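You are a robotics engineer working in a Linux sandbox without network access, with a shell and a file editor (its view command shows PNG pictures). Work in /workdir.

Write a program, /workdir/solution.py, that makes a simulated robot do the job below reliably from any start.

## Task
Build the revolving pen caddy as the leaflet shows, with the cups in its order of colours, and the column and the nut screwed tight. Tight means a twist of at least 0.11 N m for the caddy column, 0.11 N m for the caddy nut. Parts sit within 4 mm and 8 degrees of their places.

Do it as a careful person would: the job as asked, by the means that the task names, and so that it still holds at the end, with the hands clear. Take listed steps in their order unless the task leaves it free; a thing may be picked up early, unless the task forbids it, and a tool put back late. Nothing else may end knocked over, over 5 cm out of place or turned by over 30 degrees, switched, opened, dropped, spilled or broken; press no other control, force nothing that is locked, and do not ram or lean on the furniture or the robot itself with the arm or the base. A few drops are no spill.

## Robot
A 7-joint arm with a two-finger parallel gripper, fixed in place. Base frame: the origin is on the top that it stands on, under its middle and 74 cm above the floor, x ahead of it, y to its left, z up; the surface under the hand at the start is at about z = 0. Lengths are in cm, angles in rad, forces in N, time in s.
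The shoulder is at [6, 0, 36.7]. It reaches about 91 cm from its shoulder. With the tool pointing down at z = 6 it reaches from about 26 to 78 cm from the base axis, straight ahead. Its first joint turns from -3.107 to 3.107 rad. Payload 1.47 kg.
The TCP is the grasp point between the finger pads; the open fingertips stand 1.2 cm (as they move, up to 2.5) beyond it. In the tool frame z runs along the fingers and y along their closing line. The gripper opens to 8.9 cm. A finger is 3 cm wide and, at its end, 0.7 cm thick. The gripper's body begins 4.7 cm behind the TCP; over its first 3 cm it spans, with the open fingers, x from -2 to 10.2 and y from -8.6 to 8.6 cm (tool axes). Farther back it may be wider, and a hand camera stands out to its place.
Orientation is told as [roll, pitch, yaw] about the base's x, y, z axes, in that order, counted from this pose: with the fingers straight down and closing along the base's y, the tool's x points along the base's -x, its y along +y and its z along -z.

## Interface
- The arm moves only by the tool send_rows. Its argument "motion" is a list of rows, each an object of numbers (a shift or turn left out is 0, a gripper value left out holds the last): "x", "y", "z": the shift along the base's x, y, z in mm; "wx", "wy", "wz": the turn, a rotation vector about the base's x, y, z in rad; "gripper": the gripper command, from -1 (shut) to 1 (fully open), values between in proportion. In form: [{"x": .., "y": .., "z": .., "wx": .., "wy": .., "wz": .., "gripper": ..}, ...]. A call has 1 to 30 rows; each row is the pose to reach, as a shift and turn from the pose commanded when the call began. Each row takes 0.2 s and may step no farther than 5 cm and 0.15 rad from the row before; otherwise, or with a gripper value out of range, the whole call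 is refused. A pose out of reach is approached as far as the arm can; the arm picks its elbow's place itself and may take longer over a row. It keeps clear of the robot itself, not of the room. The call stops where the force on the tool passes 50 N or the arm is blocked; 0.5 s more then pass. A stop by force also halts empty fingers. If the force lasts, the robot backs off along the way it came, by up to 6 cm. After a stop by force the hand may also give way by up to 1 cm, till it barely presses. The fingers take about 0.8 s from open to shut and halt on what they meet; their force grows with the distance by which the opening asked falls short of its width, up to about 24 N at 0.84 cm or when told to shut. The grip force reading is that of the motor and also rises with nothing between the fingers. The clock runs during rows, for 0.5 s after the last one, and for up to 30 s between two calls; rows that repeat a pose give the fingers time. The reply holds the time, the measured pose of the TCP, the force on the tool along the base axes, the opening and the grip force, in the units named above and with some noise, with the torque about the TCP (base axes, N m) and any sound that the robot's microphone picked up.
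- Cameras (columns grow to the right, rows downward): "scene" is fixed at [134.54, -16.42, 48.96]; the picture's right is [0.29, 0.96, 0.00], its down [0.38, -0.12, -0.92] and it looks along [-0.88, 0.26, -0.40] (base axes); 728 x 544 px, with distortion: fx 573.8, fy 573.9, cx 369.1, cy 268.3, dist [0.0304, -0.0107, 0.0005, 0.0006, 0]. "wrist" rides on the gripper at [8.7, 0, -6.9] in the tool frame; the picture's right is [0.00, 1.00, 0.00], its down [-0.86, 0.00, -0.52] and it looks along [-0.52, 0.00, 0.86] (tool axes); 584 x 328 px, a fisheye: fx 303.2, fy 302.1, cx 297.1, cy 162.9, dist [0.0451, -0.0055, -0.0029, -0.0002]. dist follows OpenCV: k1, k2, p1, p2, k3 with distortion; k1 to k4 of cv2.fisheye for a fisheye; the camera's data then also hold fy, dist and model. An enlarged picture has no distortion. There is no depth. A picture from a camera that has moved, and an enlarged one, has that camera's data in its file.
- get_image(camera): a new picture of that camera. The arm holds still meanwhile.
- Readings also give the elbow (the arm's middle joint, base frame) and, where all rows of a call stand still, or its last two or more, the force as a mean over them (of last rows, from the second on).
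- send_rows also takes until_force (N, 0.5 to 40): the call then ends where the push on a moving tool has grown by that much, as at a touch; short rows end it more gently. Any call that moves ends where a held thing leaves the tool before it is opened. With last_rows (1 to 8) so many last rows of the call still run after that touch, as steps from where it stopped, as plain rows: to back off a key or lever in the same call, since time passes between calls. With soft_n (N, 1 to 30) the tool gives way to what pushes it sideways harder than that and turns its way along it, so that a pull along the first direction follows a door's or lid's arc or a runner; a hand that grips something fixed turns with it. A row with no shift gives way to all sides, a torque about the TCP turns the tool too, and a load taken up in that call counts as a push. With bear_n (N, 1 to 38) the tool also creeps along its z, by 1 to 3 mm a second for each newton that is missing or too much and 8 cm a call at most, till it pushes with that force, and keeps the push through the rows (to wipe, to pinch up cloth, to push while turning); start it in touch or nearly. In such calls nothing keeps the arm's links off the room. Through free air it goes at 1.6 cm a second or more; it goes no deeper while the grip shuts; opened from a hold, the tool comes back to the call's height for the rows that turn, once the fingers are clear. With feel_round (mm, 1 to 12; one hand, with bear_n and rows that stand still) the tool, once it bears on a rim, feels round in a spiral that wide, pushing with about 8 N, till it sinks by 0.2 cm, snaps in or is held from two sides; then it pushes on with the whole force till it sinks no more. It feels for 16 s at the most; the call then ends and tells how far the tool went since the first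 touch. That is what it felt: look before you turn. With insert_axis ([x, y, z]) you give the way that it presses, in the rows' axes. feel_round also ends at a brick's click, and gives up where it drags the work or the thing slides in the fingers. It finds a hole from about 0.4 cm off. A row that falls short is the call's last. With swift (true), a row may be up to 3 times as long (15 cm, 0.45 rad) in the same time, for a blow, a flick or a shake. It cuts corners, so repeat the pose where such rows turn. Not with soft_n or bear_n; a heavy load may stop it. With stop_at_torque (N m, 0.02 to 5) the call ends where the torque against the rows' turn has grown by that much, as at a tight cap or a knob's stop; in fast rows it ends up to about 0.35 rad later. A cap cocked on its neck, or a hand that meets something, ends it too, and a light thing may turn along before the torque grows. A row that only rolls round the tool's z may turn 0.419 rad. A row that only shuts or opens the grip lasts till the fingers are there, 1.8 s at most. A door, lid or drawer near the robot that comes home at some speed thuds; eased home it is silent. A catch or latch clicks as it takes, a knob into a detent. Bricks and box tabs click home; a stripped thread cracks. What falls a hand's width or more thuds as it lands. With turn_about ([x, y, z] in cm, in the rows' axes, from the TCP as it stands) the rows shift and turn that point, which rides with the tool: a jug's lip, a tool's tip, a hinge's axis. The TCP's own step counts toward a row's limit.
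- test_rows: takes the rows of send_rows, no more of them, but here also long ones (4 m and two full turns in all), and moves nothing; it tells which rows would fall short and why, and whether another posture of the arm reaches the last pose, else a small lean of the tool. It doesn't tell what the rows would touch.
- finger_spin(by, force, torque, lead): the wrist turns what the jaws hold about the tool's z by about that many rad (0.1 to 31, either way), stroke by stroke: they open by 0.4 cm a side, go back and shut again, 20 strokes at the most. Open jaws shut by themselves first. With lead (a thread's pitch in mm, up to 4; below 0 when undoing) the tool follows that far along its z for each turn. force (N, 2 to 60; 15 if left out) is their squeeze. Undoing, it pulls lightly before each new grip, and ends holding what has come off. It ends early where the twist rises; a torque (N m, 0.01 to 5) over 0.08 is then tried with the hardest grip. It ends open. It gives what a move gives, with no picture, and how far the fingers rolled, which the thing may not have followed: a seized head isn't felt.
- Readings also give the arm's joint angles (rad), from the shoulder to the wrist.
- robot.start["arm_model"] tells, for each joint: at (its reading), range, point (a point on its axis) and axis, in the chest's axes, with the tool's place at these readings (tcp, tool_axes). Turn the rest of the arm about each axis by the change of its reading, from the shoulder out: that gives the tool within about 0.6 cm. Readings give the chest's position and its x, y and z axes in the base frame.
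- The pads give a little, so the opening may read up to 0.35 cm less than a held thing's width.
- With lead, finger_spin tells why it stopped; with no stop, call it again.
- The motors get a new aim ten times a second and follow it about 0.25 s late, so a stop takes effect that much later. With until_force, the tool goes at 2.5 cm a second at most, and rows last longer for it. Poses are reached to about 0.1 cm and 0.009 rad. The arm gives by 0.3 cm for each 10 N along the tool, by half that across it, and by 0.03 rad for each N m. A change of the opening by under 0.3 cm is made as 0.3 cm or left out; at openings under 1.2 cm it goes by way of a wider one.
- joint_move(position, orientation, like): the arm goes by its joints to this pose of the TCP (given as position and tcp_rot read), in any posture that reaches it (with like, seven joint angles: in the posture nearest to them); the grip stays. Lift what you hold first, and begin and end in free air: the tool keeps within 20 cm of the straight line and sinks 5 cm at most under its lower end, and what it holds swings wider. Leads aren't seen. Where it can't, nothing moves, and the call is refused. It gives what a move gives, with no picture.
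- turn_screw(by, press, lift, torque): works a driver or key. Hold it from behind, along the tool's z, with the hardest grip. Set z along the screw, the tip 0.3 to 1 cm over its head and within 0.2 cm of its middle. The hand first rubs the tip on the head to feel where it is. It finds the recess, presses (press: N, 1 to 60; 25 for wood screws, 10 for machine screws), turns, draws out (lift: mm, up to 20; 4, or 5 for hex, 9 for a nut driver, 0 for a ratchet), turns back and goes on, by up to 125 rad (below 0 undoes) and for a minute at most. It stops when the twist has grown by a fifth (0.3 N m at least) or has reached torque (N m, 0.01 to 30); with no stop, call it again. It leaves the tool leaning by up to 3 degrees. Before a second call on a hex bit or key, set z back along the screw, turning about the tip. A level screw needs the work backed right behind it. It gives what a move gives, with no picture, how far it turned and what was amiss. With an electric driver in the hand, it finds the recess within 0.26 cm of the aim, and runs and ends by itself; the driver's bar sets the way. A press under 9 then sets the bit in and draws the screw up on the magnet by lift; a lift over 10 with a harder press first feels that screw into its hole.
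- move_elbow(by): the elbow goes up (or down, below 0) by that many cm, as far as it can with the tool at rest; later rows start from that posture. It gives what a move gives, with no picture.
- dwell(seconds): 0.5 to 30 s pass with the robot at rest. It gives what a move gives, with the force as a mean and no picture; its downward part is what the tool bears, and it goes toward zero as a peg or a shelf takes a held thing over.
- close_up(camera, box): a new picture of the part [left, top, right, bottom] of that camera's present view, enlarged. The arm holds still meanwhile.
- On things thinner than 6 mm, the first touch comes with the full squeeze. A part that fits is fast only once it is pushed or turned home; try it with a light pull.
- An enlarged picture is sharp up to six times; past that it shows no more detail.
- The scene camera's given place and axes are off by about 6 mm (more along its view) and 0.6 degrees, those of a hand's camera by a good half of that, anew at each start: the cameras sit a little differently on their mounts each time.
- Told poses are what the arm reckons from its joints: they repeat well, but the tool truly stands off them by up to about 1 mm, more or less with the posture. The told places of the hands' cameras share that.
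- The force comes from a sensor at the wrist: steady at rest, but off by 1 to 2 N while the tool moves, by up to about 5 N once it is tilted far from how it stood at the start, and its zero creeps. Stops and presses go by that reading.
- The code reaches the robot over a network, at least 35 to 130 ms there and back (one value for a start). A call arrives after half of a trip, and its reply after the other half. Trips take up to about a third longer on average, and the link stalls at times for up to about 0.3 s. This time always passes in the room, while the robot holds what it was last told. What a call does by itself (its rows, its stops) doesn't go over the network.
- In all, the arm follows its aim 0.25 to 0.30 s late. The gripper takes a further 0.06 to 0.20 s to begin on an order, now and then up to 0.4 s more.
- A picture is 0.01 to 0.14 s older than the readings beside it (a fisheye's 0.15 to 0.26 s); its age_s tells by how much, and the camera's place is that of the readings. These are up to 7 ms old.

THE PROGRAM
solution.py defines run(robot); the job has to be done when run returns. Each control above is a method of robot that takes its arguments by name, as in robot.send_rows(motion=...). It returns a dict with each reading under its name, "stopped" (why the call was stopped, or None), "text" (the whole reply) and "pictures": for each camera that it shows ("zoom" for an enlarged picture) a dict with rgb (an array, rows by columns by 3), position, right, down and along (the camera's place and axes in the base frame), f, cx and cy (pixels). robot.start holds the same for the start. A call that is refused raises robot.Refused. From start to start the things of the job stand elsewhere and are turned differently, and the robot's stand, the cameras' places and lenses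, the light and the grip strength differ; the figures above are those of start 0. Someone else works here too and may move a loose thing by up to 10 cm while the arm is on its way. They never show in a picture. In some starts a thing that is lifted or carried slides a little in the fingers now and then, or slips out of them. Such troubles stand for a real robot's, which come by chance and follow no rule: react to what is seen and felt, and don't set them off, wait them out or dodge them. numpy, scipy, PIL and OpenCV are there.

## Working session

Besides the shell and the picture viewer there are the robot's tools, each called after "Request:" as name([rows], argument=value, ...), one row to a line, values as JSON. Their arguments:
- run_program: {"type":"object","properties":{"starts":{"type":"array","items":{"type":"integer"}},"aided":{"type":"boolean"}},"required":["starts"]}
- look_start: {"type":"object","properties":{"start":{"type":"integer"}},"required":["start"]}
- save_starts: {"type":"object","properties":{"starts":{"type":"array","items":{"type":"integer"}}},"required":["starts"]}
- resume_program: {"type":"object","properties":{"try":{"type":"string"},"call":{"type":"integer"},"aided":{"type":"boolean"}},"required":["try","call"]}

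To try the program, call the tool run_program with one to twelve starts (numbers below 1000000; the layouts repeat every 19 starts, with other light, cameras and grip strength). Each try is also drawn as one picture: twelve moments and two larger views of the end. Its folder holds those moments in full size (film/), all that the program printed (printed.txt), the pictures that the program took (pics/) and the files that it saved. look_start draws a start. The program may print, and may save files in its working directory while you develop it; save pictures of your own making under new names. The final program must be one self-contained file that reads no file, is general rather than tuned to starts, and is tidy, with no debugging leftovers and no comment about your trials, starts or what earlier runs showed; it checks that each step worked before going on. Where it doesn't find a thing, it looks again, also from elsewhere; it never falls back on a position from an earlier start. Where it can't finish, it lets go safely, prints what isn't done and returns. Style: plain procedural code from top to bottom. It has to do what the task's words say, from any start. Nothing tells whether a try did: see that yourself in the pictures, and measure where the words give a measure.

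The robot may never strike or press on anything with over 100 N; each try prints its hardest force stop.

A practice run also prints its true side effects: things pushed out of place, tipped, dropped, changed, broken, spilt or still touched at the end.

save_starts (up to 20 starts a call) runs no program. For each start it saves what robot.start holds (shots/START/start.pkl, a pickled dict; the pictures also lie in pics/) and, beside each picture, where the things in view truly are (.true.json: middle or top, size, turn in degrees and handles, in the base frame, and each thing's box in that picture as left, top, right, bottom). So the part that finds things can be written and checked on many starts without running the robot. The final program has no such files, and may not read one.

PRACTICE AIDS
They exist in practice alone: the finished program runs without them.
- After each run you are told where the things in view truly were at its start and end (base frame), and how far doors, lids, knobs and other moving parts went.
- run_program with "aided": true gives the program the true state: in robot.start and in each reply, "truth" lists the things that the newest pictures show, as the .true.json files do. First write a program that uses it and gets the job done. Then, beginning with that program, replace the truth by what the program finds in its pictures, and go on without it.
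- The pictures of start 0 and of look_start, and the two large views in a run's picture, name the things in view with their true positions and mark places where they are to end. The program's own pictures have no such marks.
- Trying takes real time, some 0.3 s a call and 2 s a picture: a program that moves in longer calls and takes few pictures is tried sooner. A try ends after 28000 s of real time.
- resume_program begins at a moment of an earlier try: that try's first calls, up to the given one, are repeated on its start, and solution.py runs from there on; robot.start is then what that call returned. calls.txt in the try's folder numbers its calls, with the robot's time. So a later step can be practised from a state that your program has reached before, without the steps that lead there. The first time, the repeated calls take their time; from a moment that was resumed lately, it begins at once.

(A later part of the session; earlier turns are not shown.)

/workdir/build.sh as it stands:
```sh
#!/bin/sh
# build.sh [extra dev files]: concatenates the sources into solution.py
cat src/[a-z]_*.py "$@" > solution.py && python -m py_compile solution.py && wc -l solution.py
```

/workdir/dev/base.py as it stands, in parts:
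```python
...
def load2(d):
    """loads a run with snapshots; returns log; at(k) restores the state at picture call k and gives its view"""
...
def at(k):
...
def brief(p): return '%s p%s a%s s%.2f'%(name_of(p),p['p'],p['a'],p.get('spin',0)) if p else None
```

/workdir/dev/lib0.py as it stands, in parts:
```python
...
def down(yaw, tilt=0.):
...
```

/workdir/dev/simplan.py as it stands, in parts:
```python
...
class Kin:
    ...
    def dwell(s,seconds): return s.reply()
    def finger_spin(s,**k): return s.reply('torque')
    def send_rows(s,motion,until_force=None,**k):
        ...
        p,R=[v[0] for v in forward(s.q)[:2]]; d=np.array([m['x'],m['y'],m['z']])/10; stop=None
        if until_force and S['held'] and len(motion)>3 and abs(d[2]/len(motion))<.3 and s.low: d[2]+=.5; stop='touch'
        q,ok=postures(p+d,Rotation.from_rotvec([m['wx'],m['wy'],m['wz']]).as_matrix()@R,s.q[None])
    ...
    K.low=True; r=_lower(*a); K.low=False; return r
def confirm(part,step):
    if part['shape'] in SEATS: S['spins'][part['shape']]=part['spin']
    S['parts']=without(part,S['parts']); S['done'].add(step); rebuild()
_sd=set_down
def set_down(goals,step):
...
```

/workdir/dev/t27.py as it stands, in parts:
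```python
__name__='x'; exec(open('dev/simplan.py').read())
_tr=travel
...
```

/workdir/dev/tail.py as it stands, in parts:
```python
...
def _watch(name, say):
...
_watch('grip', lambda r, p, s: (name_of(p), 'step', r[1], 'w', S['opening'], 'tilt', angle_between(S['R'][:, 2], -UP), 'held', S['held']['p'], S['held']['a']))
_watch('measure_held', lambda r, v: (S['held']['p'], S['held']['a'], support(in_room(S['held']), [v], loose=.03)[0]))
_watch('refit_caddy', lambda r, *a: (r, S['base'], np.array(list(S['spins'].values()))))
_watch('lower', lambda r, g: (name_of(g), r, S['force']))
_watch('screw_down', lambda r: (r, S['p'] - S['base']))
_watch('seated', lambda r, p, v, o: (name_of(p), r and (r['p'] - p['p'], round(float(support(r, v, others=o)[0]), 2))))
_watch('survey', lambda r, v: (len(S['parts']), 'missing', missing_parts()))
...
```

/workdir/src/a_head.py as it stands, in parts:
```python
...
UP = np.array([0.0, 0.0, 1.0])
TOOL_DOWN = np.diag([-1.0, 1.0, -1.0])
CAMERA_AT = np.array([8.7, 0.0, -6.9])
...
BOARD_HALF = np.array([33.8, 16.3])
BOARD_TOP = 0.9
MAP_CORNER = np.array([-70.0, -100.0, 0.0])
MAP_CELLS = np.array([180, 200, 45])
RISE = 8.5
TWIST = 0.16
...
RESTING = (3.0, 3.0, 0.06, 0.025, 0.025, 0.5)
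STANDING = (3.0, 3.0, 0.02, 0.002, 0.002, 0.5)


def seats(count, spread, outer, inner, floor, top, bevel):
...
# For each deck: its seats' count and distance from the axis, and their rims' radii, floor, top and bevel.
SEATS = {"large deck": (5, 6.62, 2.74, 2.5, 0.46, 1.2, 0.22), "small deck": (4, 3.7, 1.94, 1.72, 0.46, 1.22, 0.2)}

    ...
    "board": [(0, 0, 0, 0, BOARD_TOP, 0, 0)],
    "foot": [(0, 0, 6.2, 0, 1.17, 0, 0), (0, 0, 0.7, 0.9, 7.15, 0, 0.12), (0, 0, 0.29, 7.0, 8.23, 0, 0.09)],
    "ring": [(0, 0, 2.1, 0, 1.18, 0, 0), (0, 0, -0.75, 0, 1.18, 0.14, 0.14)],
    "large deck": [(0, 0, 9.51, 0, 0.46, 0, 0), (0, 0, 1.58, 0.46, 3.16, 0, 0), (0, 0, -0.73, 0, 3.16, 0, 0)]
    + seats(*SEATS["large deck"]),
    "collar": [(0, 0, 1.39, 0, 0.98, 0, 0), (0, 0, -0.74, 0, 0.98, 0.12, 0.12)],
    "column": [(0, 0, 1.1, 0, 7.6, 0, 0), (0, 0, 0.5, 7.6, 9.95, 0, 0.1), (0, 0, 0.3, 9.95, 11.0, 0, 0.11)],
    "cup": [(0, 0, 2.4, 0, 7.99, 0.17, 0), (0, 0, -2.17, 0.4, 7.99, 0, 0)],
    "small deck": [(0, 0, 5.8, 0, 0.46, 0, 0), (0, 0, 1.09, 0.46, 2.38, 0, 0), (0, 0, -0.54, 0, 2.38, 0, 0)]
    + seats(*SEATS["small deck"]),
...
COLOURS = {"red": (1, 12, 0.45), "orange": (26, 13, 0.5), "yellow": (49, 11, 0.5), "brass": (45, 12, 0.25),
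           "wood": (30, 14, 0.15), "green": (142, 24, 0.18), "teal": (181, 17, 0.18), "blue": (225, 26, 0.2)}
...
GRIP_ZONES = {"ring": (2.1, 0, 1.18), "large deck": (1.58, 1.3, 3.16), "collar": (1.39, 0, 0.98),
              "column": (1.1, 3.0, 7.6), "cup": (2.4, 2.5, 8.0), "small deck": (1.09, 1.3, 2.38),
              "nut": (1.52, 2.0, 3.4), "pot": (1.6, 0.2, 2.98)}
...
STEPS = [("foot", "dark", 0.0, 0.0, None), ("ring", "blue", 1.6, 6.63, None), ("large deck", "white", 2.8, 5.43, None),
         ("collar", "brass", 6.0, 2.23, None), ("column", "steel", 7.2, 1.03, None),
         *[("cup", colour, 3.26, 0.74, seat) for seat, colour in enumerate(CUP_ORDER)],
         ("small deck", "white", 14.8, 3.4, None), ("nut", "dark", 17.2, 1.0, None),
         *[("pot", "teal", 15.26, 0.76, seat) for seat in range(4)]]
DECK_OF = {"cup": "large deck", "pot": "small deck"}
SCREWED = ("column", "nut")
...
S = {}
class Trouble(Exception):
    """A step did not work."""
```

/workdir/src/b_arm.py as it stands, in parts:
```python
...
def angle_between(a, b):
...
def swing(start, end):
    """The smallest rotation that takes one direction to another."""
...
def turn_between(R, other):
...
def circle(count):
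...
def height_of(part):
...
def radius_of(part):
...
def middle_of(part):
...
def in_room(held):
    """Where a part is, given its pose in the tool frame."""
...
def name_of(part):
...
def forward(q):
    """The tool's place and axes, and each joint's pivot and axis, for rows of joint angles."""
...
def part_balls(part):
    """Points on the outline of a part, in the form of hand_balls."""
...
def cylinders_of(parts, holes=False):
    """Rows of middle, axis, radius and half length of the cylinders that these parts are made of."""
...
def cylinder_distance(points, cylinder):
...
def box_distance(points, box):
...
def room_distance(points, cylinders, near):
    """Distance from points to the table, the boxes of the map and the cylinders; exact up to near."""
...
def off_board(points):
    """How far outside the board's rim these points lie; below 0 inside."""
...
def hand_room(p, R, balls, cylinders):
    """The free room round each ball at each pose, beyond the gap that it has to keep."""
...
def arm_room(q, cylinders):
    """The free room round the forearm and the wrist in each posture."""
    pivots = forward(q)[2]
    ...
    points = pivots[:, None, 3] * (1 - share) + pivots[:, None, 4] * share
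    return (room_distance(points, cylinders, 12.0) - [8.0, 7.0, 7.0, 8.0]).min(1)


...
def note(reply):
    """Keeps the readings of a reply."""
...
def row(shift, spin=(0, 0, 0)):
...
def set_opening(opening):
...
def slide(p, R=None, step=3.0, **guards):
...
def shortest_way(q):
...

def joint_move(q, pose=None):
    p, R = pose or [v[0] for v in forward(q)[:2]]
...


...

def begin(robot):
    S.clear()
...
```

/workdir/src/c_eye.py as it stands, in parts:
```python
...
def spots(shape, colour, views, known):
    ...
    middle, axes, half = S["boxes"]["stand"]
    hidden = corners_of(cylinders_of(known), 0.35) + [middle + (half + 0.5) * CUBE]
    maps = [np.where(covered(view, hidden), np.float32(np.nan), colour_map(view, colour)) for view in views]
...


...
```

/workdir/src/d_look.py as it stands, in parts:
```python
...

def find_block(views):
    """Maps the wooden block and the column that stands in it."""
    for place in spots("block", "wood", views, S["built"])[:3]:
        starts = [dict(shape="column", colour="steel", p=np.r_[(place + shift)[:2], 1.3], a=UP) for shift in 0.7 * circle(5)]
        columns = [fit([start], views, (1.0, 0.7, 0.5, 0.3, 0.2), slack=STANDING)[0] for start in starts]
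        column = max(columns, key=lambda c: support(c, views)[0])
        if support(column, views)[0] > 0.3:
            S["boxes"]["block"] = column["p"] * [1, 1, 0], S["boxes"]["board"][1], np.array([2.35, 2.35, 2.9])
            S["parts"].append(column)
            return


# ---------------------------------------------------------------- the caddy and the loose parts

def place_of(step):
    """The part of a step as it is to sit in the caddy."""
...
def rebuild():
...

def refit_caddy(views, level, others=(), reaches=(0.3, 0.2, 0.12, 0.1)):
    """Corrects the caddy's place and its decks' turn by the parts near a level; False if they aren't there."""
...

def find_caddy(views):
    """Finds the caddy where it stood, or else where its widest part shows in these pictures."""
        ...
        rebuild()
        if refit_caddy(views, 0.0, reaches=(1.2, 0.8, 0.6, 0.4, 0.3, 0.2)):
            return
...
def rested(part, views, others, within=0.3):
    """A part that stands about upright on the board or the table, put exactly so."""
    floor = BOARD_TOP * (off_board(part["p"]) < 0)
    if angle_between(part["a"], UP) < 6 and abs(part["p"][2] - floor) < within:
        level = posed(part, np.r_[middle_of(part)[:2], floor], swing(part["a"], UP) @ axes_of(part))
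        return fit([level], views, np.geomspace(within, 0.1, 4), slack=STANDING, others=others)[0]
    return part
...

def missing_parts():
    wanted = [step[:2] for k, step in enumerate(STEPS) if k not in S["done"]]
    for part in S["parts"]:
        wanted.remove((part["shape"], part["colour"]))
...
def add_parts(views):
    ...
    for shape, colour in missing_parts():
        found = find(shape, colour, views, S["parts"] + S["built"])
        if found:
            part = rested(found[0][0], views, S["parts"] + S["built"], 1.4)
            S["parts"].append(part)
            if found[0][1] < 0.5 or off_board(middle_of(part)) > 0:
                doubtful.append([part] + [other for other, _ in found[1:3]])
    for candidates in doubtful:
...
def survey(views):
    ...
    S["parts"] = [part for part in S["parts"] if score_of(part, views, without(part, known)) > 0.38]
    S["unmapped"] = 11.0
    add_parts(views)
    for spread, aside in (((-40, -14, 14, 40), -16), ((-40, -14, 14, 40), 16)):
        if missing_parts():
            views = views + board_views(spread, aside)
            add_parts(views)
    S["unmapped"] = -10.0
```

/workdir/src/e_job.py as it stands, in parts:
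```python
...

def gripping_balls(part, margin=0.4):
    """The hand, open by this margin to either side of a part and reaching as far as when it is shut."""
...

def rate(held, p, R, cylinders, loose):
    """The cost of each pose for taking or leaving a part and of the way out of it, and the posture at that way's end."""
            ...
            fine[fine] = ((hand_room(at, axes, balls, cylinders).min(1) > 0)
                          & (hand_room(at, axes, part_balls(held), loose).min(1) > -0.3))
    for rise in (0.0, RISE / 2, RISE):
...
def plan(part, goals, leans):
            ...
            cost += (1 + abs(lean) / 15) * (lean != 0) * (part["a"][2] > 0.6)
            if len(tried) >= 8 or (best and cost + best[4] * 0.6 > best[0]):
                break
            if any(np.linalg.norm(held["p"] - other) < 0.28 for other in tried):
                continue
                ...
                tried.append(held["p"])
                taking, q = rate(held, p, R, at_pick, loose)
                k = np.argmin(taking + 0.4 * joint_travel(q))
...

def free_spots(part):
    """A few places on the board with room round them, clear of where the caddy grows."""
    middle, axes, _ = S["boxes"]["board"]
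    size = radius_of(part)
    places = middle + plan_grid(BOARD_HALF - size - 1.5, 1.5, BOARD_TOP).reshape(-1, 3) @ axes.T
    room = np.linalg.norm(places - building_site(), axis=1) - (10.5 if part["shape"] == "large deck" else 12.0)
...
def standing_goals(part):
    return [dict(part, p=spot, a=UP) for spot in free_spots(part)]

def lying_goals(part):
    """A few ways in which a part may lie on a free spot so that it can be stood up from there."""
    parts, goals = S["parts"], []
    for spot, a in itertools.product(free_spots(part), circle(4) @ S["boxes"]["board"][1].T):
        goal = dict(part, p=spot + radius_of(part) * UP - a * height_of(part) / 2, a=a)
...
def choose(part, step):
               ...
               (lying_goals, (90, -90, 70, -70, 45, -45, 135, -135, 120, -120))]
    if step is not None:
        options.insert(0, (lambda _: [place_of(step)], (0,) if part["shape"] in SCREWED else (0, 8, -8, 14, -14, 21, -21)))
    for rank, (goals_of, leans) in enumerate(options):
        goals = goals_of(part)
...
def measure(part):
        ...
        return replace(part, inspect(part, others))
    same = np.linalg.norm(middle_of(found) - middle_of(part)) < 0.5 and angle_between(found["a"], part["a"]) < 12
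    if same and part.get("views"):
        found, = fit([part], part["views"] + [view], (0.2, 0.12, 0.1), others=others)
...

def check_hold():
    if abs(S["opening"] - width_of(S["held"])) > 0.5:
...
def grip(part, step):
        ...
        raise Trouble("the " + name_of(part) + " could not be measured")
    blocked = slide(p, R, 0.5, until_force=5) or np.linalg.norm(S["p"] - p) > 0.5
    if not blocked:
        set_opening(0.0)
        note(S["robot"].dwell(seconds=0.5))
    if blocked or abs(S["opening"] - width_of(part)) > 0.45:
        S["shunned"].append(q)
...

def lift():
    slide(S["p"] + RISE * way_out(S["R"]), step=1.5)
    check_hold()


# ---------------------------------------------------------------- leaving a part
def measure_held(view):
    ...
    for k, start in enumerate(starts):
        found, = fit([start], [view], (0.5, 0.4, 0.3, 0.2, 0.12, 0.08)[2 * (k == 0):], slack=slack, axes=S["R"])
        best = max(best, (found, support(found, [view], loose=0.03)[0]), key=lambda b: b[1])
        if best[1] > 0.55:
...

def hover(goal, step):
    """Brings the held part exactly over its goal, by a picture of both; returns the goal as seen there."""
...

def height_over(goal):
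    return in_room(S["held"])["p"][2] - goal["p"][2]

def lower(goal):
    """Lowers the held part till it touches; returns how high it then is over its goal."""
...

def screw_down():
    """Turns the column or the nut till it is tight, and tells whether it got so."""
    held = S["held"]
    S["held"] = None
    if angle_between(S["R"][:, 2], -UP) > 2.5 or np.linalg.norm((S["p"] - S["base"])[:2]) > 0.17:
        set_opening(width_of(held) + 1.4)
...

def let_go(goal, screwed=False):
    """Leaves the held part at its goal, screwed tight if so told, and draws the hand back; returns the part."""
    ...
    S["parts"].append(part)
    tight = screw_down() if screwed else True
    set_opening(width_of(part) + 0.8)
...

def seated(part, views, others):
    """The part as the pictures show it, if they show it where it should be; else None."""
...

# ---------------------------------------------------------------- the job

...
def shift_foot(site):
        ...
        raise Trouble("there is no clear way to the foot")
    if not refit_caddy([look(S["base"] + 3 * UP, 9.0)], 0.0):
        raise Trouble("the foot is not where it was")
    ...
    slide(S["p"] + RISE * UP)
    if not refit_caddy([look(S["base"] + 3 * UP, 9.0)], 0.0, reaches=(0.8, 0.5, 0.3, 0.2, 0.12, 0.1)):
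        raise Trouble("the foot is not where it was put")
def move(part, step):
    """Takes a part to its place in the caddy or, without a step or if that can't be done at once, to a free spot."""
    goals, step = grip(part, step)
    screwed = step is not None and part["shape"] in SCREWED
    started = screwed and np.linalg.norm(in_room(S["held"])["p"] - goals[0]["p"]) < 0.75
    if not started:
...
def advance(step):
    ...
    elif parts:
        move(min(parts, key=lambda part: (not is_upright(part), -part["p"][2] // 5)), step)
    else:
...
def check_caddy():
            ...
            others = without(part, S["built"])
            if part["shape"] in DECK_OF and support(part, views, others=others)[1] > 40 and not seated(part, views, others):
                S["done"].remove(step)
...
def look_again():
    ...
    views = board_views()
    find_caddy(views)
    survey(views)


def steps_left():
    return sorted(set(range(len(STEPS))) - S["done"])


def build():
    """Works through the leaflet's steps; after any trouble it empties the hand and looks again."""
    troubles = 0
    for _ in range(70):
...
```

```bash
cd /workdir; python - <<'E'
def sub(p,pairs):
    s=open(p).read()
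    for a,b in pairs:
        if isinstance(a,tuple): a=s[s.index(a[0]):s.index(a[1])]
        assert s.count(a)==1,(p,a[:60],s.count(a))
        s=s.replace(a,b)
    open(p,'w').write(s)
open('dev/sub.py','w').write('''def sub(p,pairs):
    s=open(p).read()
    for a,b in pairs:
        if isinstance(a,tuple): a=s[s.index(a[0]):s.index(a[1]) if a[1] else None]
        assert s.count(a)==1,(p,a[:60],s.count(a))
        s=s.replace(a,b)
    open(p,'w').write(s)
''')
sub('src/a_head.py',[
('''SEATS = {"large deck": (5, 6.62, 2.74, 2.5, 0.46, 1.2, 0.22), "small deck": (4, 3.7, 1.94, 1.72, 0.46, 1.22, 0.2)}''',
 '''SEATS = {"large deck": (5, 6.62, 2.74, 2.51, 0.46, 1.24, 0.22), "small deck": (4, 3.71, 1.94, 1.72, 0.46, 1.25, 0.22)}'''),
('(0, 0, 6.2, 0, 1.17, 0, 0)','(0, 0, 6.2, 0, 1.2, 0, 0)'),
('(0, 0, 9.51, 0, 0.46, 0, 0), (0, 0, 1.58, 0.46, 3.16, 0, 0), (0, 0, -0.73, 0, 3.16, 0, 0)','(0, 0, 9.52, 0, 0.46, 0, 0), (0, 0, 1.6, 0.46, 3.17, 0, 0), (0, 0, -0.73, 0, 3.17, 0, 0)'),
('(0, 0, 1.1, 0, 7.6, 0, 0), (0, 0, 0.5, 7.6, 9.95, 0, 0.1), (0, 0, 0.3, 9.95, 11.0, 0, 0.11)','(0, 0, 1.1, 0, 7.53, 0, 0), (0, 0, 0.5, 7.53, 9.9, 0, 0.1), (0, 0, 0.3, 9.9, 11.0, 0, 0.11)'),
('(0, 0, 5.8, 0, 0.46, 0, 0), (0, 0, 1.09, 0.46, 2.38, 0, 0), (0, 0, -0.54, 0, 2.38, 0, 0)','(0, 0, 5.81, 0, 0.46, 0, 0), (0, 0, 1.09, 0.46, 2.39, 0, 0), (0, 0, -0.54, 0, 2.39, 0, 0)'),
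('(1.1, 3.0, 7.6), "cup": (2.4, 2.5, 8.0)','(1.1, 3.0, 7.5), "cup": (2.4, 0.3, 8.0)'),
('"steel", 7.2, 1.03','"steel", 7.1, 1.13'),('colour, 3.26, 0.74','colour, 3.38, 0.66'),
('"white", 14.8, 3.4, None), ("nut", "dark", 17.2, 1.0','"white", 14.62, 3.5, None), ("nut", "dark", 17.0, 1.1'),
('"teal", 15.26, 0.76','"teal", 15.18, 0.7'),
('BOARD_TOP = 0.9\n','BOARD_TOP = 0.9\nBLOCK_FLOOR = 1.3\n'),
])
sub('src/b_arm.py',[
('''    return (room_distance(points, cylinders, 12.0) - [8.0, 7.0, 7.0, 8.0]).min(1)
''','''    room = (room_distance(points, cylinders, 12.0) - [8.0, 7.0, 7.0, 8.0]).min(1)
    return np.minimum(room, cylinder_distance(points[:, 0], S["posts"][-1]) - 5.0)
'''),
('"""The free room round the forearm and the wrist in each posture."""','"""The free room round the elbow, the forearm and the wrist in each posture."""'),
(('def joint_move','def begin'),'''def follow(q):
    """Leads the tool by rows along the way that it has when the joints go straight to this posture."""
    share = np.linspace(0, 1, int(np.abs(q - S["q"]) @ [2, 2, 2, 1.5, 1, 1, 1] / 0.11) + 2)[1:, None]
    poses = list(zip(*forward(S["q"] + (q - S["q"]) * share)[:2]))
    for first in range(0, len(poses), 20):
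        rows = [row(p - S["p"], Rotation.from_matrix(R @ S["R"].T).as_rotvec()) for p, R in poses[first:first + 20]]
        reply = note(S["robot"].send_rows(motion=rows))
        if reply["stopped"]:
            break
    return reply


def joint_move(q, pose=None):
    """Goes straight to a posture; tells whether the arm got there."""
    p, R = pose or [v[0] for v in forward(q)[:2]]
    angles = Rotation.from_matrix(R @ TOOL_DOWN).as_euler("xyz")
    try:
        reply = note(S["robot"].joint_move(position=p.tolist(), orientation=angles.tolist(), like=q.tolist()))
    except S["robot"].Refused:
        reply = follow(q)
    if reply["stopped"]:
        raise Trouble("the arm was " + reply["stopped"])
    return np.linalg.norm(p - S["p"]) < 1.5 and turn_between(S["R"], R) < 6


def travel(p, R, q):
    """Goes to a pose in free air, keeping clear of all that is on the map; tells whether there was a way."""
    way = shortest_way(q)
    if way is not None:
        stops = [a + (b - a) * share for a, b in zip(way, way[1:])
                 for share in np.linspace(0, 1, 2 + int(abs(b[0] - a[0]) / 1.2))[1:]]
        if all(joint_move(stop) for stop in stops[:-1]) and joint_move(q, (p, R)):
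            return True
    S["shunned"].append(q)
    return False


'''),
])
sub('src/c_eye.py',[
('''    hidden = corners_of(cylinders_of(known), 0.35)''','''    alike = [part for part in known if part["colour"] in (colour, *COLOURS) or colour == "steel"]
    hidden = corners_of(cylinders_of(alike), 0.35)'''),
])
sub('src/d_look.py',[
(('def find_block','# ---------------------------------------------------------------- the caddy and'),'''def find_block(views):
    """Maps the wooden block and the column that stands in it."""
    known = S["parts"] + S["built"]
    starts = [dict(shape="column", colour="steel", p=np.r_[(place + shift)[:2], BLOCK_FLOOR], a=UP)
              for place in spots("block", "wood", views, known)[:3] for shift in 0.7 * circle(5)]
    columns = [fit([start], views, (1.0, 0.7, 0.5, 0.3, 0.2), slack=STANDING, others=known)[0] for start in starts]
    column = max(columns, key=lambda c: support(c, views, others=known)[0], default=None)
    if column and support(column, views, others=known)[0] > 0.3:
        S["boxes"]["block"] = column["p"] * [1, 1, 0], S["boxes"]["board"][1], np.array([2.35, 2.35, 2.9])
        S["parts"].append(column)
        return True
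    return False


'''),
(('def refit_caddy','def find_caddy'),'''def refit_caddy(views, level, others=(), reach=0.3):
    """Corrects the caddy's place and its decks' turn by the parts near a level; False if they aren't there."""
    core = [part for part in S["built"] if part["shape"] not in DECK_OF and part["p"][2] + height_of(part) > level - 6]
    others = [*others, *S["parts"], *(part for part in S["built"] if all(part is not c for c in core))]
    best, fitted = (0.0, None), core
    for wide in (reach, 1.0, 1.5):
        if best[0] < 0.5:
            start = [best_spin(part, views, others + without(part, fitted)) if part["shape"] in SEATS else part
                     for part in fitted]
            fitted = fit(start, views, np.geomspace(wide, 0.1, 4 + int(3 * wide)), slack=TURNING, others=others)
            borne, count = np.array([support(part, views, others=others + without(part, fitted)) for part in fitted]).T
            if count.sum() < 40:
                return True
            best = max(best, (borne @ count / count.sum(), fitted), key=lambda b: b[0])
    if best[0] < 0.33:
        return False
    S["base"] = S["base"] + (best[1][0]["p"] - core[0]["p"]) * [1, 1, 0]
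    S["spins"].update({part["shape"]: part["spin"] for part in best[1] if part["shape"] in SEATS})
    rebuild()
    return True


'''),
('refit_caddy(views, 0.0, reaches=(1.2, 0.8, 0.6, 0.4, 0.3, 0.2))','refit_caddy(views, 0.0, reach=0.6)'),
('''    floor = BOARD_TOP * (off_board(part["p"]) < 0)
    if angle''','''    floor = BOARD_TOP * (off_board(part["p"]) < 0)
    if part["shape"] == "column" and "block" in S["boxes"] and box_distance(part["p"], S["boxes"]["block"]) < 0:
        floor, within = BLOCK_FLOOR, 0.8
    if angle'''),
('''"""A part that stands about upright on the board or the table, put exactly so."""''','''"""A part that stands about upright on the board, on the table or in the block, put exactly so."""'''),
('''def missing_parts():
    wanted = [step[:2] for k, step in enumerate(STEPS) if k not in S["done"]]
''','''def steps_left():
    return sorted(set(range(len(STEPS))) - S["done"])


def missing_parts():
    wanted = [STEPS[step][:2] for step in steps_left()]
'''),
('''        found = find(shape, colour, views, S["parts"] + S["built"])
        if found:
''','''        if shape == "column" and "block" not in S["boxes"] and find_block(views):
            continue
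        found = find(shape, colour, views, S["parts"] + S["built"])
        if found:
'''),
('''    S["unmapped"] = 11.0
    add_parts(views)
''','''    S["unmapped"] = 11.0
    due = place_of(steps_left()[0])
    if known[1:] and (due["shape"], due["colour"]) in missing_parts() and support(due, views, True, known)[0] > 0.25:
        S["parts"] += filter(None, [inspect(due, S["parts"] + S["built"])])
    add_parts(views)
'''),
])
sub('src/a_head.py',[('STANDING = (3.0, 3.0, 0.02, 0.002, 0.002, 0.5)\n','STANDING = (3.0, 3.0, 0.02, 0.002, 0.002, 0.5)\nTURNING = (0.5, 0.5, 0.04, 0.002, 0.002, 0.1)\n')])
sub('src/e_job.py',[
('def gripping_balls','''def pull_of(part):
    """The shortest level shift that takes a part out from under the robot's stand."""
    shifts = np.vstack([0 * UP] + [far * circle(12) for far in (2, 4, 6, 9)])
    points = part_balls(part)[:, :3] * [1, 1, 0] + 8 * UP
    return shifts[np.argmax(box_distance(points + shifts[:, None], S["boxes"]["stand"]).min(1) > 0)]


def gripping_balls'''),
('def rate(held, p, R, cylinders, loose):','def rate(held, p, R, cylinders, loose, pull=0.0):'),
('hand_room(at, axes, part_balls(held), loose)','hand_room(at + pull, axes, part_balls(held), loose)'),
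('rate(held, p, R, at_pick, loose)','rate(held, p, R, at_pick, loose, pull_of(part))'),
('''np.linalg.norm(held["p"] - other) < 0.28 for other in tried''','''np.linalg.norm(held["p"] - other) < 0.22 * 1.3 ** len(tried) for other in tried'''),
('len(tried) >= 8 or','len(tried) >= 10 or'),
('''    same = np.linalg.norm(middle_of(found) - middle_of(part)) < 0.5 and angle_between(found["a"], part["a"]) < 12
''','''    same = np.linalg.norm(middle_of(found) - middle_of(part)) < 0.6 and abs(found["a"] @ part["a"]) > 0.97
'''),
('''    blocked = slide(p, R, 0.5, until_force=5) or np.linalg.norm(S["p"] - p) > 0.5
    if not blocked:
        set_opening(0.0)
        note(S["robot"].dwell(seconds=0.5))
    if blocked or abs''','''    astray = slide(p, R, 0.5, until_force=5) or np.linalg.norm(S["p"] - p) > 0.5 or not is_between_fingers(part)
    if not astray:
        set_opening(0.0)
        note(S["robot"].dwell(seconds=0.5))
    if astray or abs'''),
('''def check_hold():''','''def is_between_fingers(part):
    view = look(S["p"] + S["R"] @ [0, 0, 3], 8.0)
    others = without(part, S["parts"]) + S["built"]
    found, = fit([part], [view], (0.5, 0.3, 0.2, 0.12), slack=TURNING, others=others)
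    borne, count = support(found, [view], others=others, loose=0.08)
    return count < 25 or (borne > 0.3 and np.linalg.norm(found["p"] - part["p"]) < 0.6)


def check_hold():'''),
('''def lift():
''','''def lift():
    pull = pull_of(in_room(S["held"]))
    if pull.any():
        slide(S["p"] + pull + 0.4 * UP, step=0.5, until_force=6)
'''),
('''slack=slack, axes=S["R"])
        best = max(best, (found, support(found, [view], loose=0.03)[0]), key=lambda b: b[1])''','''False, slack, S["R"], S["built"])
        best = max(best, (found, support(found, [view], False, S["built"], 0.03)[0]), key=lambda b: b[1])'''),
(('def hover(goal, step):','def height_over'),'''def looking_height(goal, step):
    """The lowest height over its goal at which the caddy hides little of the held part from the camera."""
    p, R = aligned(goal)
    least, points = 1.3 + (0 if step is None else STEPS[step][3]), part_balls(goal)[:, :3]
    for height in np.arange(least, RISE, 1.0):
        if np.mean(thickness(cylinders_of(S["built"]), p + R @ CAMERA_AT + height * UP, points + height * UP) > 0) < 0.1:
            return height
    return RISE


def hover(goal, step):
    """Brings the held part exactly over its goal, by a picture of both; returns the goal as seen there."""
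    for _ in range(4):
        (p, R), height = aligned(goal), looking_height(goal, step)
        if slide(p + height * UP, R, 0.5, until_force=5):
            raise Trouble("something is in the way of the " + name_of(goal))
        view = look(S["p"] + S["R"] @ [0, 0, 4], 9.0)
        check_hold()
        measure_held(view)
        if step is not None:
            if not refit_caddy([view], goal["p"][2], [in_room(S["held"])]):
                raise Trouble("the caddy is not where it was")
            goal = place_of(step)
        p, R = aligned(goal)
        room = hand_room(p[None], R[None], gripping_balls(goal), cylinders_of(S["parts"] + S["built"])).min()
        if room < -0.25 or turn_between(S["R"], R) > 12:
            slide(S["p"] + (RISE - height) * UP, step=1.5)
            goal = go_over([goal])
        elif np.linalg.norm((p - S["p"])[:2]) < 0.7 and p[2] + height - S["p"][2] < 0.9:
            slide(p + height * UP, R)
            return goal
    raise Trouble("the " + name_of(goal) + " won't come to rest in the fingers")


'''),
(('def lower(goal):','def screw_down'),'''def lower(goal, allowed):
    """Lowers the held part till it bears, more firmly where a bevel has to guide it; tells whether it got home."""
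    for force in (5, 8, 12):
        slide(S["p"] - (height_over(goal) + 0.4) * UP, step=0.25, until_force=force)
        check_hold()
        if height_over(goal) < allowed:
            return True
    return False


'''),
(('def screw_down','def let_go'),'''def screw_down(goal):
    """Turns the column or the nut till it is tight, and tells whether it got so and went all the way down."""
    level = S["p"][2] - height_over(goal)
    if angle_between(S["R"][:, 2], -UP) > 2.5 or np.linalg.norm((S["p"] - goal["p"])[:2]) > 0.2:
        set_opening(width_of(goal) + 1.4)
        slide(np.r_[goal["p"][:2], S["p"][2]], swing(S["R"][:, 2], -UP) @ S["R"], 0.3)
    for _ in range(5):
        reply = note(S["robot"].finger_spin(by=20, force=15, torque=TWIST, lead=1.0))
        if reply["stopped"]:
            return "torque" in reply["stopped"] and S["p"][2] < level + 0.5
    return False


def set_down(goals, step):
    """Carries the held part to one of the goals and lowers it home; returns that goal."""
    goal = go_over(goals)
    allowed = 0.92 if step is not None and goal["shape"] in SCREWED else 0.28
    for attempt in range(3):
        goal = hover(goal, step)
        start = S["p"]
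        if lower(goal, allowed):
            return goal
        if attempt and step is not None:
            note(S["robot"].send_rows(motion=[row([0, 0, 0])] * 3, bear_n=8, feel_round=3, insert_axis=[0, 0, -1]))
            if height_over(goal) < allowed:
                return goal
        slide(np.r_[S["p"][:2], start[2]], step=1.0)
    raise Trouble("the " + name_of(goal) + " won't go down")


'''),
('screw_down() if screwed','screw_down(goal) if screwed'),
('''    S["parts"].append(part)
    tight =''','''    tight ='''),
('''    S["held"] = None
    slide(S["p"] + 3 * UP, step=0.75)''','''    S["parts"].append(part)
    S["held"] = None
    slide(S["p"] + 3 * UP, step=0.75)'''),
(('def seated(','# ---------------------------------------------------------------- the job'),'''def is_seated(step, views):
    """Whether the pictures show a step's part in its place."""
    part, others = place_of(step), S["parts"] + [place_of(other) for other in S["done"] - {step}]
    found, = fit([part], views, (0.3, 0.2, 0.12, 0.1), slack=(0.5, 0.5, 0.08, 0.03, 0.03, 0.1), others=others)
    near = np.linalg.norm(found["p"] - part["p"]) < 0.3 and angle_between(found["a"], UP) < 5
    return near and support(found, views, others=others)[0] > 0.33


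def confirm(part, step, views):
    """Counts a part in if the pictures show it in its place."""
    loose, S["parts"] = S["parts"], without(part, S["parts"])
    if part["shape"] in SEATS:
        S["spins"][part["shape"]] = part["spin"]
    S["done"].add(step)
    rebuild()
    if not (refit_caddy(views, part["p"][2]) and is_seated(step, views)):
        S["parts"] = loose
        S["done"].remove(step)
        rebuild()
    return step in S["done"]


'''),
('refit_caddy([look(S["base"] + 3 * UP, 9.0)], 0.0, reaches=(0.8, 0.5, 0.3, 0.2, 0.12, 0.1))','refit_caddy([look(S["base"] + 3 * UP, 9.0)], 0.0)'),
('''    goals, step = grip(part, step)
    screwed''','''    if step is not None and part["shape"] not in SCREWED and np.linalg.norm(part["p"] - place_of(step)["p"]) < 1.0:
        others = without(part, S["parts"]) + S["built"]
        if confirm(part, step, close_views(part, others, close_views(part, others))):
            return
    goals, step = grip(part, step)
    screwed'''),
('goals[0]["p"]) < 0.75','goals[0]["p"]) < 0.92'),
('''    if step is not None:
        confirm(part, step)
''','''    if step is not None and not confirm(part, step, [look(middle_of(part), radius_of(part) + 7)]):
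        raise Trouble("the " + name_of(part) + " does not sit in its place")
'''),
('''min(parts, key=lambda part: (not is_upright(part), -part["p"][2] // 5))''','''min(parts, key=lambda part: (part["p"][2] < 5, not is_upright(part)))'''),
('''and not seated(part, views, others):''','''and not is_seated(step, views):'''),
('''def steps_left():
    return sorted(set(range(len(STEPS))) - S["done"])


''',''),
('''        find_block(views)
''',''),
])
sub('dev/tail.py',[
("_watch('lower', lambda r, g: (name_of(g), r, S['force']))","_watch('lower', lambda r, g, a: (name_of(g), height_over(g), r))"),
("_watch('screw_down', lambda r: (r, S['p'] - S['base']))","_watch('screw_down', lambda r, g: (r, height_over(g), S['p'] - S['base']))"),
("""_watch('seated', lambda r, p, v, o: (name_of(p), r and (r['p'] - p['p'], round(float(support(r, v, others=o)[0]), 2))))""",
"""_sup, _last = support, [0, 0, 0]
def support(p, *a, **k):
    r = _sup(p, *a, **k); _last[:] = float(r[0]), r[1], p; return r
_watch('is_seated', lambda r, s, v: (name_of(place_of(s)), bool(r), _last[0], _last[1], _last[2]['p'] - place_of(s)['p']))
_watch('is_between_fingers', lambda r, p: (bool(r), _last[0], _last[1], _last[2]['p'] - p['p']))
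_watch('follow', lambda r, q: (S['q'] - q,))"""),
("support(in_room(S['held']), [v], loose=.03)[0]","float(support(in_room(S['held']), [v], False, S['built'], .03)[0])"),
("(r, S['base'], np.array(list(S['spins'].values())))","(r, S['base'], np.array(list(S['spins'].values())), _last[0], _last[1])"),
])
sub('dev/simplan.py',[('def confirm(part,step):','def is_between_fingers(p): return True\ndef confirm(part,step,v):'),("S['done'].add(step); rebuild()\n_sd","S['done'].add(step); rebuild(); return True\n_sd"),
("def finger_spin(s,**k): return","def finger_spin(s,**k): return"),('d[2]+=.5','d[2]+=.4')])
E
./build.sh dev/tail.py
cat > dev/t33.py <<'E'
exec(open('dev/base.py').read())
for d in sorted(glob.glob('runs/011_*')):
    L=load2(d[5:]); print(d[-2:],[re.findall(r'rolled[^;.]*[\d.]+',r['text'])[:1] for n,kw,r,_ in L if n=='finger_spin'] if (re:=__import__('re')) else 0)
print([r['text'][-420:] for n,kw,r,_ in L if n=='finger_spin'][-1])
load2('011_start36'); at(208); S['shunned']=[]; cup=[p for p in S['parts'] if p['colour']=='blue'][0]; print(brief(cup),pull_of(cup))
t=time.time()
try: (p,R,q),g,s=choose(cup,5); print(p,R[:,2],q,[brief(x) for x in g],time.time()-t)
except Trouble as e: print(e,time.time()-t)
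E
python dev/t33.py 2>&1 | cut -c1-520
```

```text
1777 solution.py
19 []
20 [['rolled: 18.5'], ['rolled: 6.336'], ['rolled: 18.675'], ['rolled: 17.104'], ['rolled: 3.037']]
21 [['rolled: 18.85'], ['rolled: 5.899'], ['rolled: 18.326'], ['rolled: 17.279'], ['rolled: 3.543']]
22 [['rolled: 17.977'], ['rolled: 6.842']]
24 [['rolled: 19.548'], ['rolled: 5.341'], ['rolled: 19.024'], ['rolled: 15.708'], ['rolled: 4.538']]
25 [['rolled: 19.373'], ['rolled: 5.393'], ['rolled: 18.85'], ['rolled: 15.708'], ['rolled: 7.627']]
28 [['rolled: 19.373'], ['rolled: 5.498'], ['rolled: 20.001'], ['rolled: 17.104'], ['rolled: 1.92']]
32 [['rolled: 18.5'], ['rolled: 6.405']]
33 [['rolled: 16.232'], ['rolled: 8.587'], ['rolled: 15.882'], ['rolled: 16.406'], ['rolled: 7.173']]
36 [['rolled: 19.897'], ['rolled: 4.939']]
ontact_force: [-0.1, -0.6, -0.5]
mean force: [0.03, -0.68, -0.5]
wrist_torque: [0.08, -0.01, 0.01]
grip_width: 3.29
finger_force: 0.0
joint angles: [0.482, 0.223, -0.552, 2.346, 0.19, 0.611, 1.189]
elbow: [16.91, 2.59, 64.31]
chest position: [-0.0, -0.01, 36.69]
chest axes: [[1.0, 0.0, 0.0], [0.0, 1.0, 0.0], [0.0, 0.0, 1.0]]
fingers rolled: 4.939
strokes: 4
stopped: the twist at the wrist rose to the torque asked for
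blue cup p[20.98 -9.03  3.4 ] a[-0.94  0.33 -0.01] s-0.34 [2. 0. 0.]
[18.29 -8.59  4.64] [-0.36  0.45 -0.82] [-0.82 -0.03 -0.01  2.8   0.04  0.99  2.51] ['blue cup p[69.48  5.98  3.28] a[-0. -1.  0.] s-0.34', 'blue cup p[69.46 -2.01  3.29] a[ 0.  1. -0.] s-0.34', 'blue cup p[70.97 -0.02  3.28] a[-0. -1.  0.] s-0.34'] 7.894766569137573
```

```bash
cd /workdir; python - <<'E'
exec(open('dev/sub.py').read())
sub('src/e_job.py',[
('''def free_spots(part):
    """A few places on the board with room round them, clear of where the caddy grows."""
    middle, axes, _ = S["boxes"]["board"]
    size = radius_of(part)
''','''def free_spots(part, size):
    """A few places on the board with so much room round them and more, clear of where the caddy grows."""
    middle, axes, _ = S["boxes"]["board"]
'''),
('for spot in free_spots(part)]','for spot in free_spots(part, radius_of(part))]'),
('''    parts, goals = S["parts"], []
    for spot, a in itertools.product(free_spots(part), circle''','''    parts, goals, size = S["parts"], [], max(radius_of(part), height_of(part) / 2)
    for spot, a in itertools.product(free_spots(part, size), circle'''),
('''    find_caddy(views)
    survey(views)
''','''    find_caddy(views)
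    survey(views)
    top = max((part for part in S["built"] if part["shape"] not in DECK_OF), key=lambda part: part["p"][2])
    if aim_camera(middle_of(top), 25, 25):
        refit_caddy([look(middle_of(top), 11.0)], top["p"][2])
'''),
])
E
cat > dev/drops.py <<'E'


# ---- development only: lets some parts fall, to practise the recovery
_lift0, _DROPS = lift, None
def lift():
    global _DROPS
    if _DROPS is None:
        rng = np.random.default_rng(int(abs(S['mount'].sum()) * 1e6))
        names = ['ring', 'large deck', 'collar', 'column', 'small deck', 'nut', 'pot', 'blue cup', 'green cup', 'yellow cup', 'red cup', 'orange cup']
        w = np.array([1, 1, 1, 3, 1, 1, 1.5, .8, .8, .8, .8, .8])
        _DROPS = list(rng.choice(names, 3, replace=False, p=w / w.sum()))
    if name_of(S['held']) in _DROPS:
        _DROPS.remove(name_of(S['held']))
        slide(S['p'] + 5.5 * way_out(S['R']), step=1.5)
        set_opening(S['opening'] + 0.8)
        slide(S['p'] + 3 * UP)
        raise Trouble('dev drop ' + name_of(S['held']))
    _lift0()
E
sed -i 's/^_MAX_TROUBLES = .*/_MAX_TROUBLES = 7/' dev/tail.py
./build.sh dev/drops.py dev/tail.py; (timeout 300 python dev/simplan.py 3 14 & timeout 300 python dev/simplan.py 17 13; wait) 2>&1 | cut -c1-300
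```

```text
1797 solution.py
17 cpu 50 moves 56 leaf 7.2 yellowcup* 0>0; ring 13>8; bluecup 14>14; redcup* 25>25; orangecup 14>14; nut_ 22>0; nut* 36>55
3 cpu 60 moves 57 leaf 6.8 redcup* 0>0; orangecup* 0>0; pot* 0>0; greencup_ 3>10; greencup* 36>55; nut_ 2>0; nut* 35>55
14 cpu 41 moves 52 leaf 99 greencup* 0>0; ring 21>21; largedeck 8>8; nut_ 40>30; nut* 45>45; pot 8>8; pot 19>0
13 cpu 59 moves 50 leaf 6.3 pot* 0>0; ring 8>8; largedeck 8>8; collar 8>8; redcup* 35>55; redcup 14>14; orangecup 14>14; nut* 47>45; pot 6>14; pot* 38>55; pot 8>8
```

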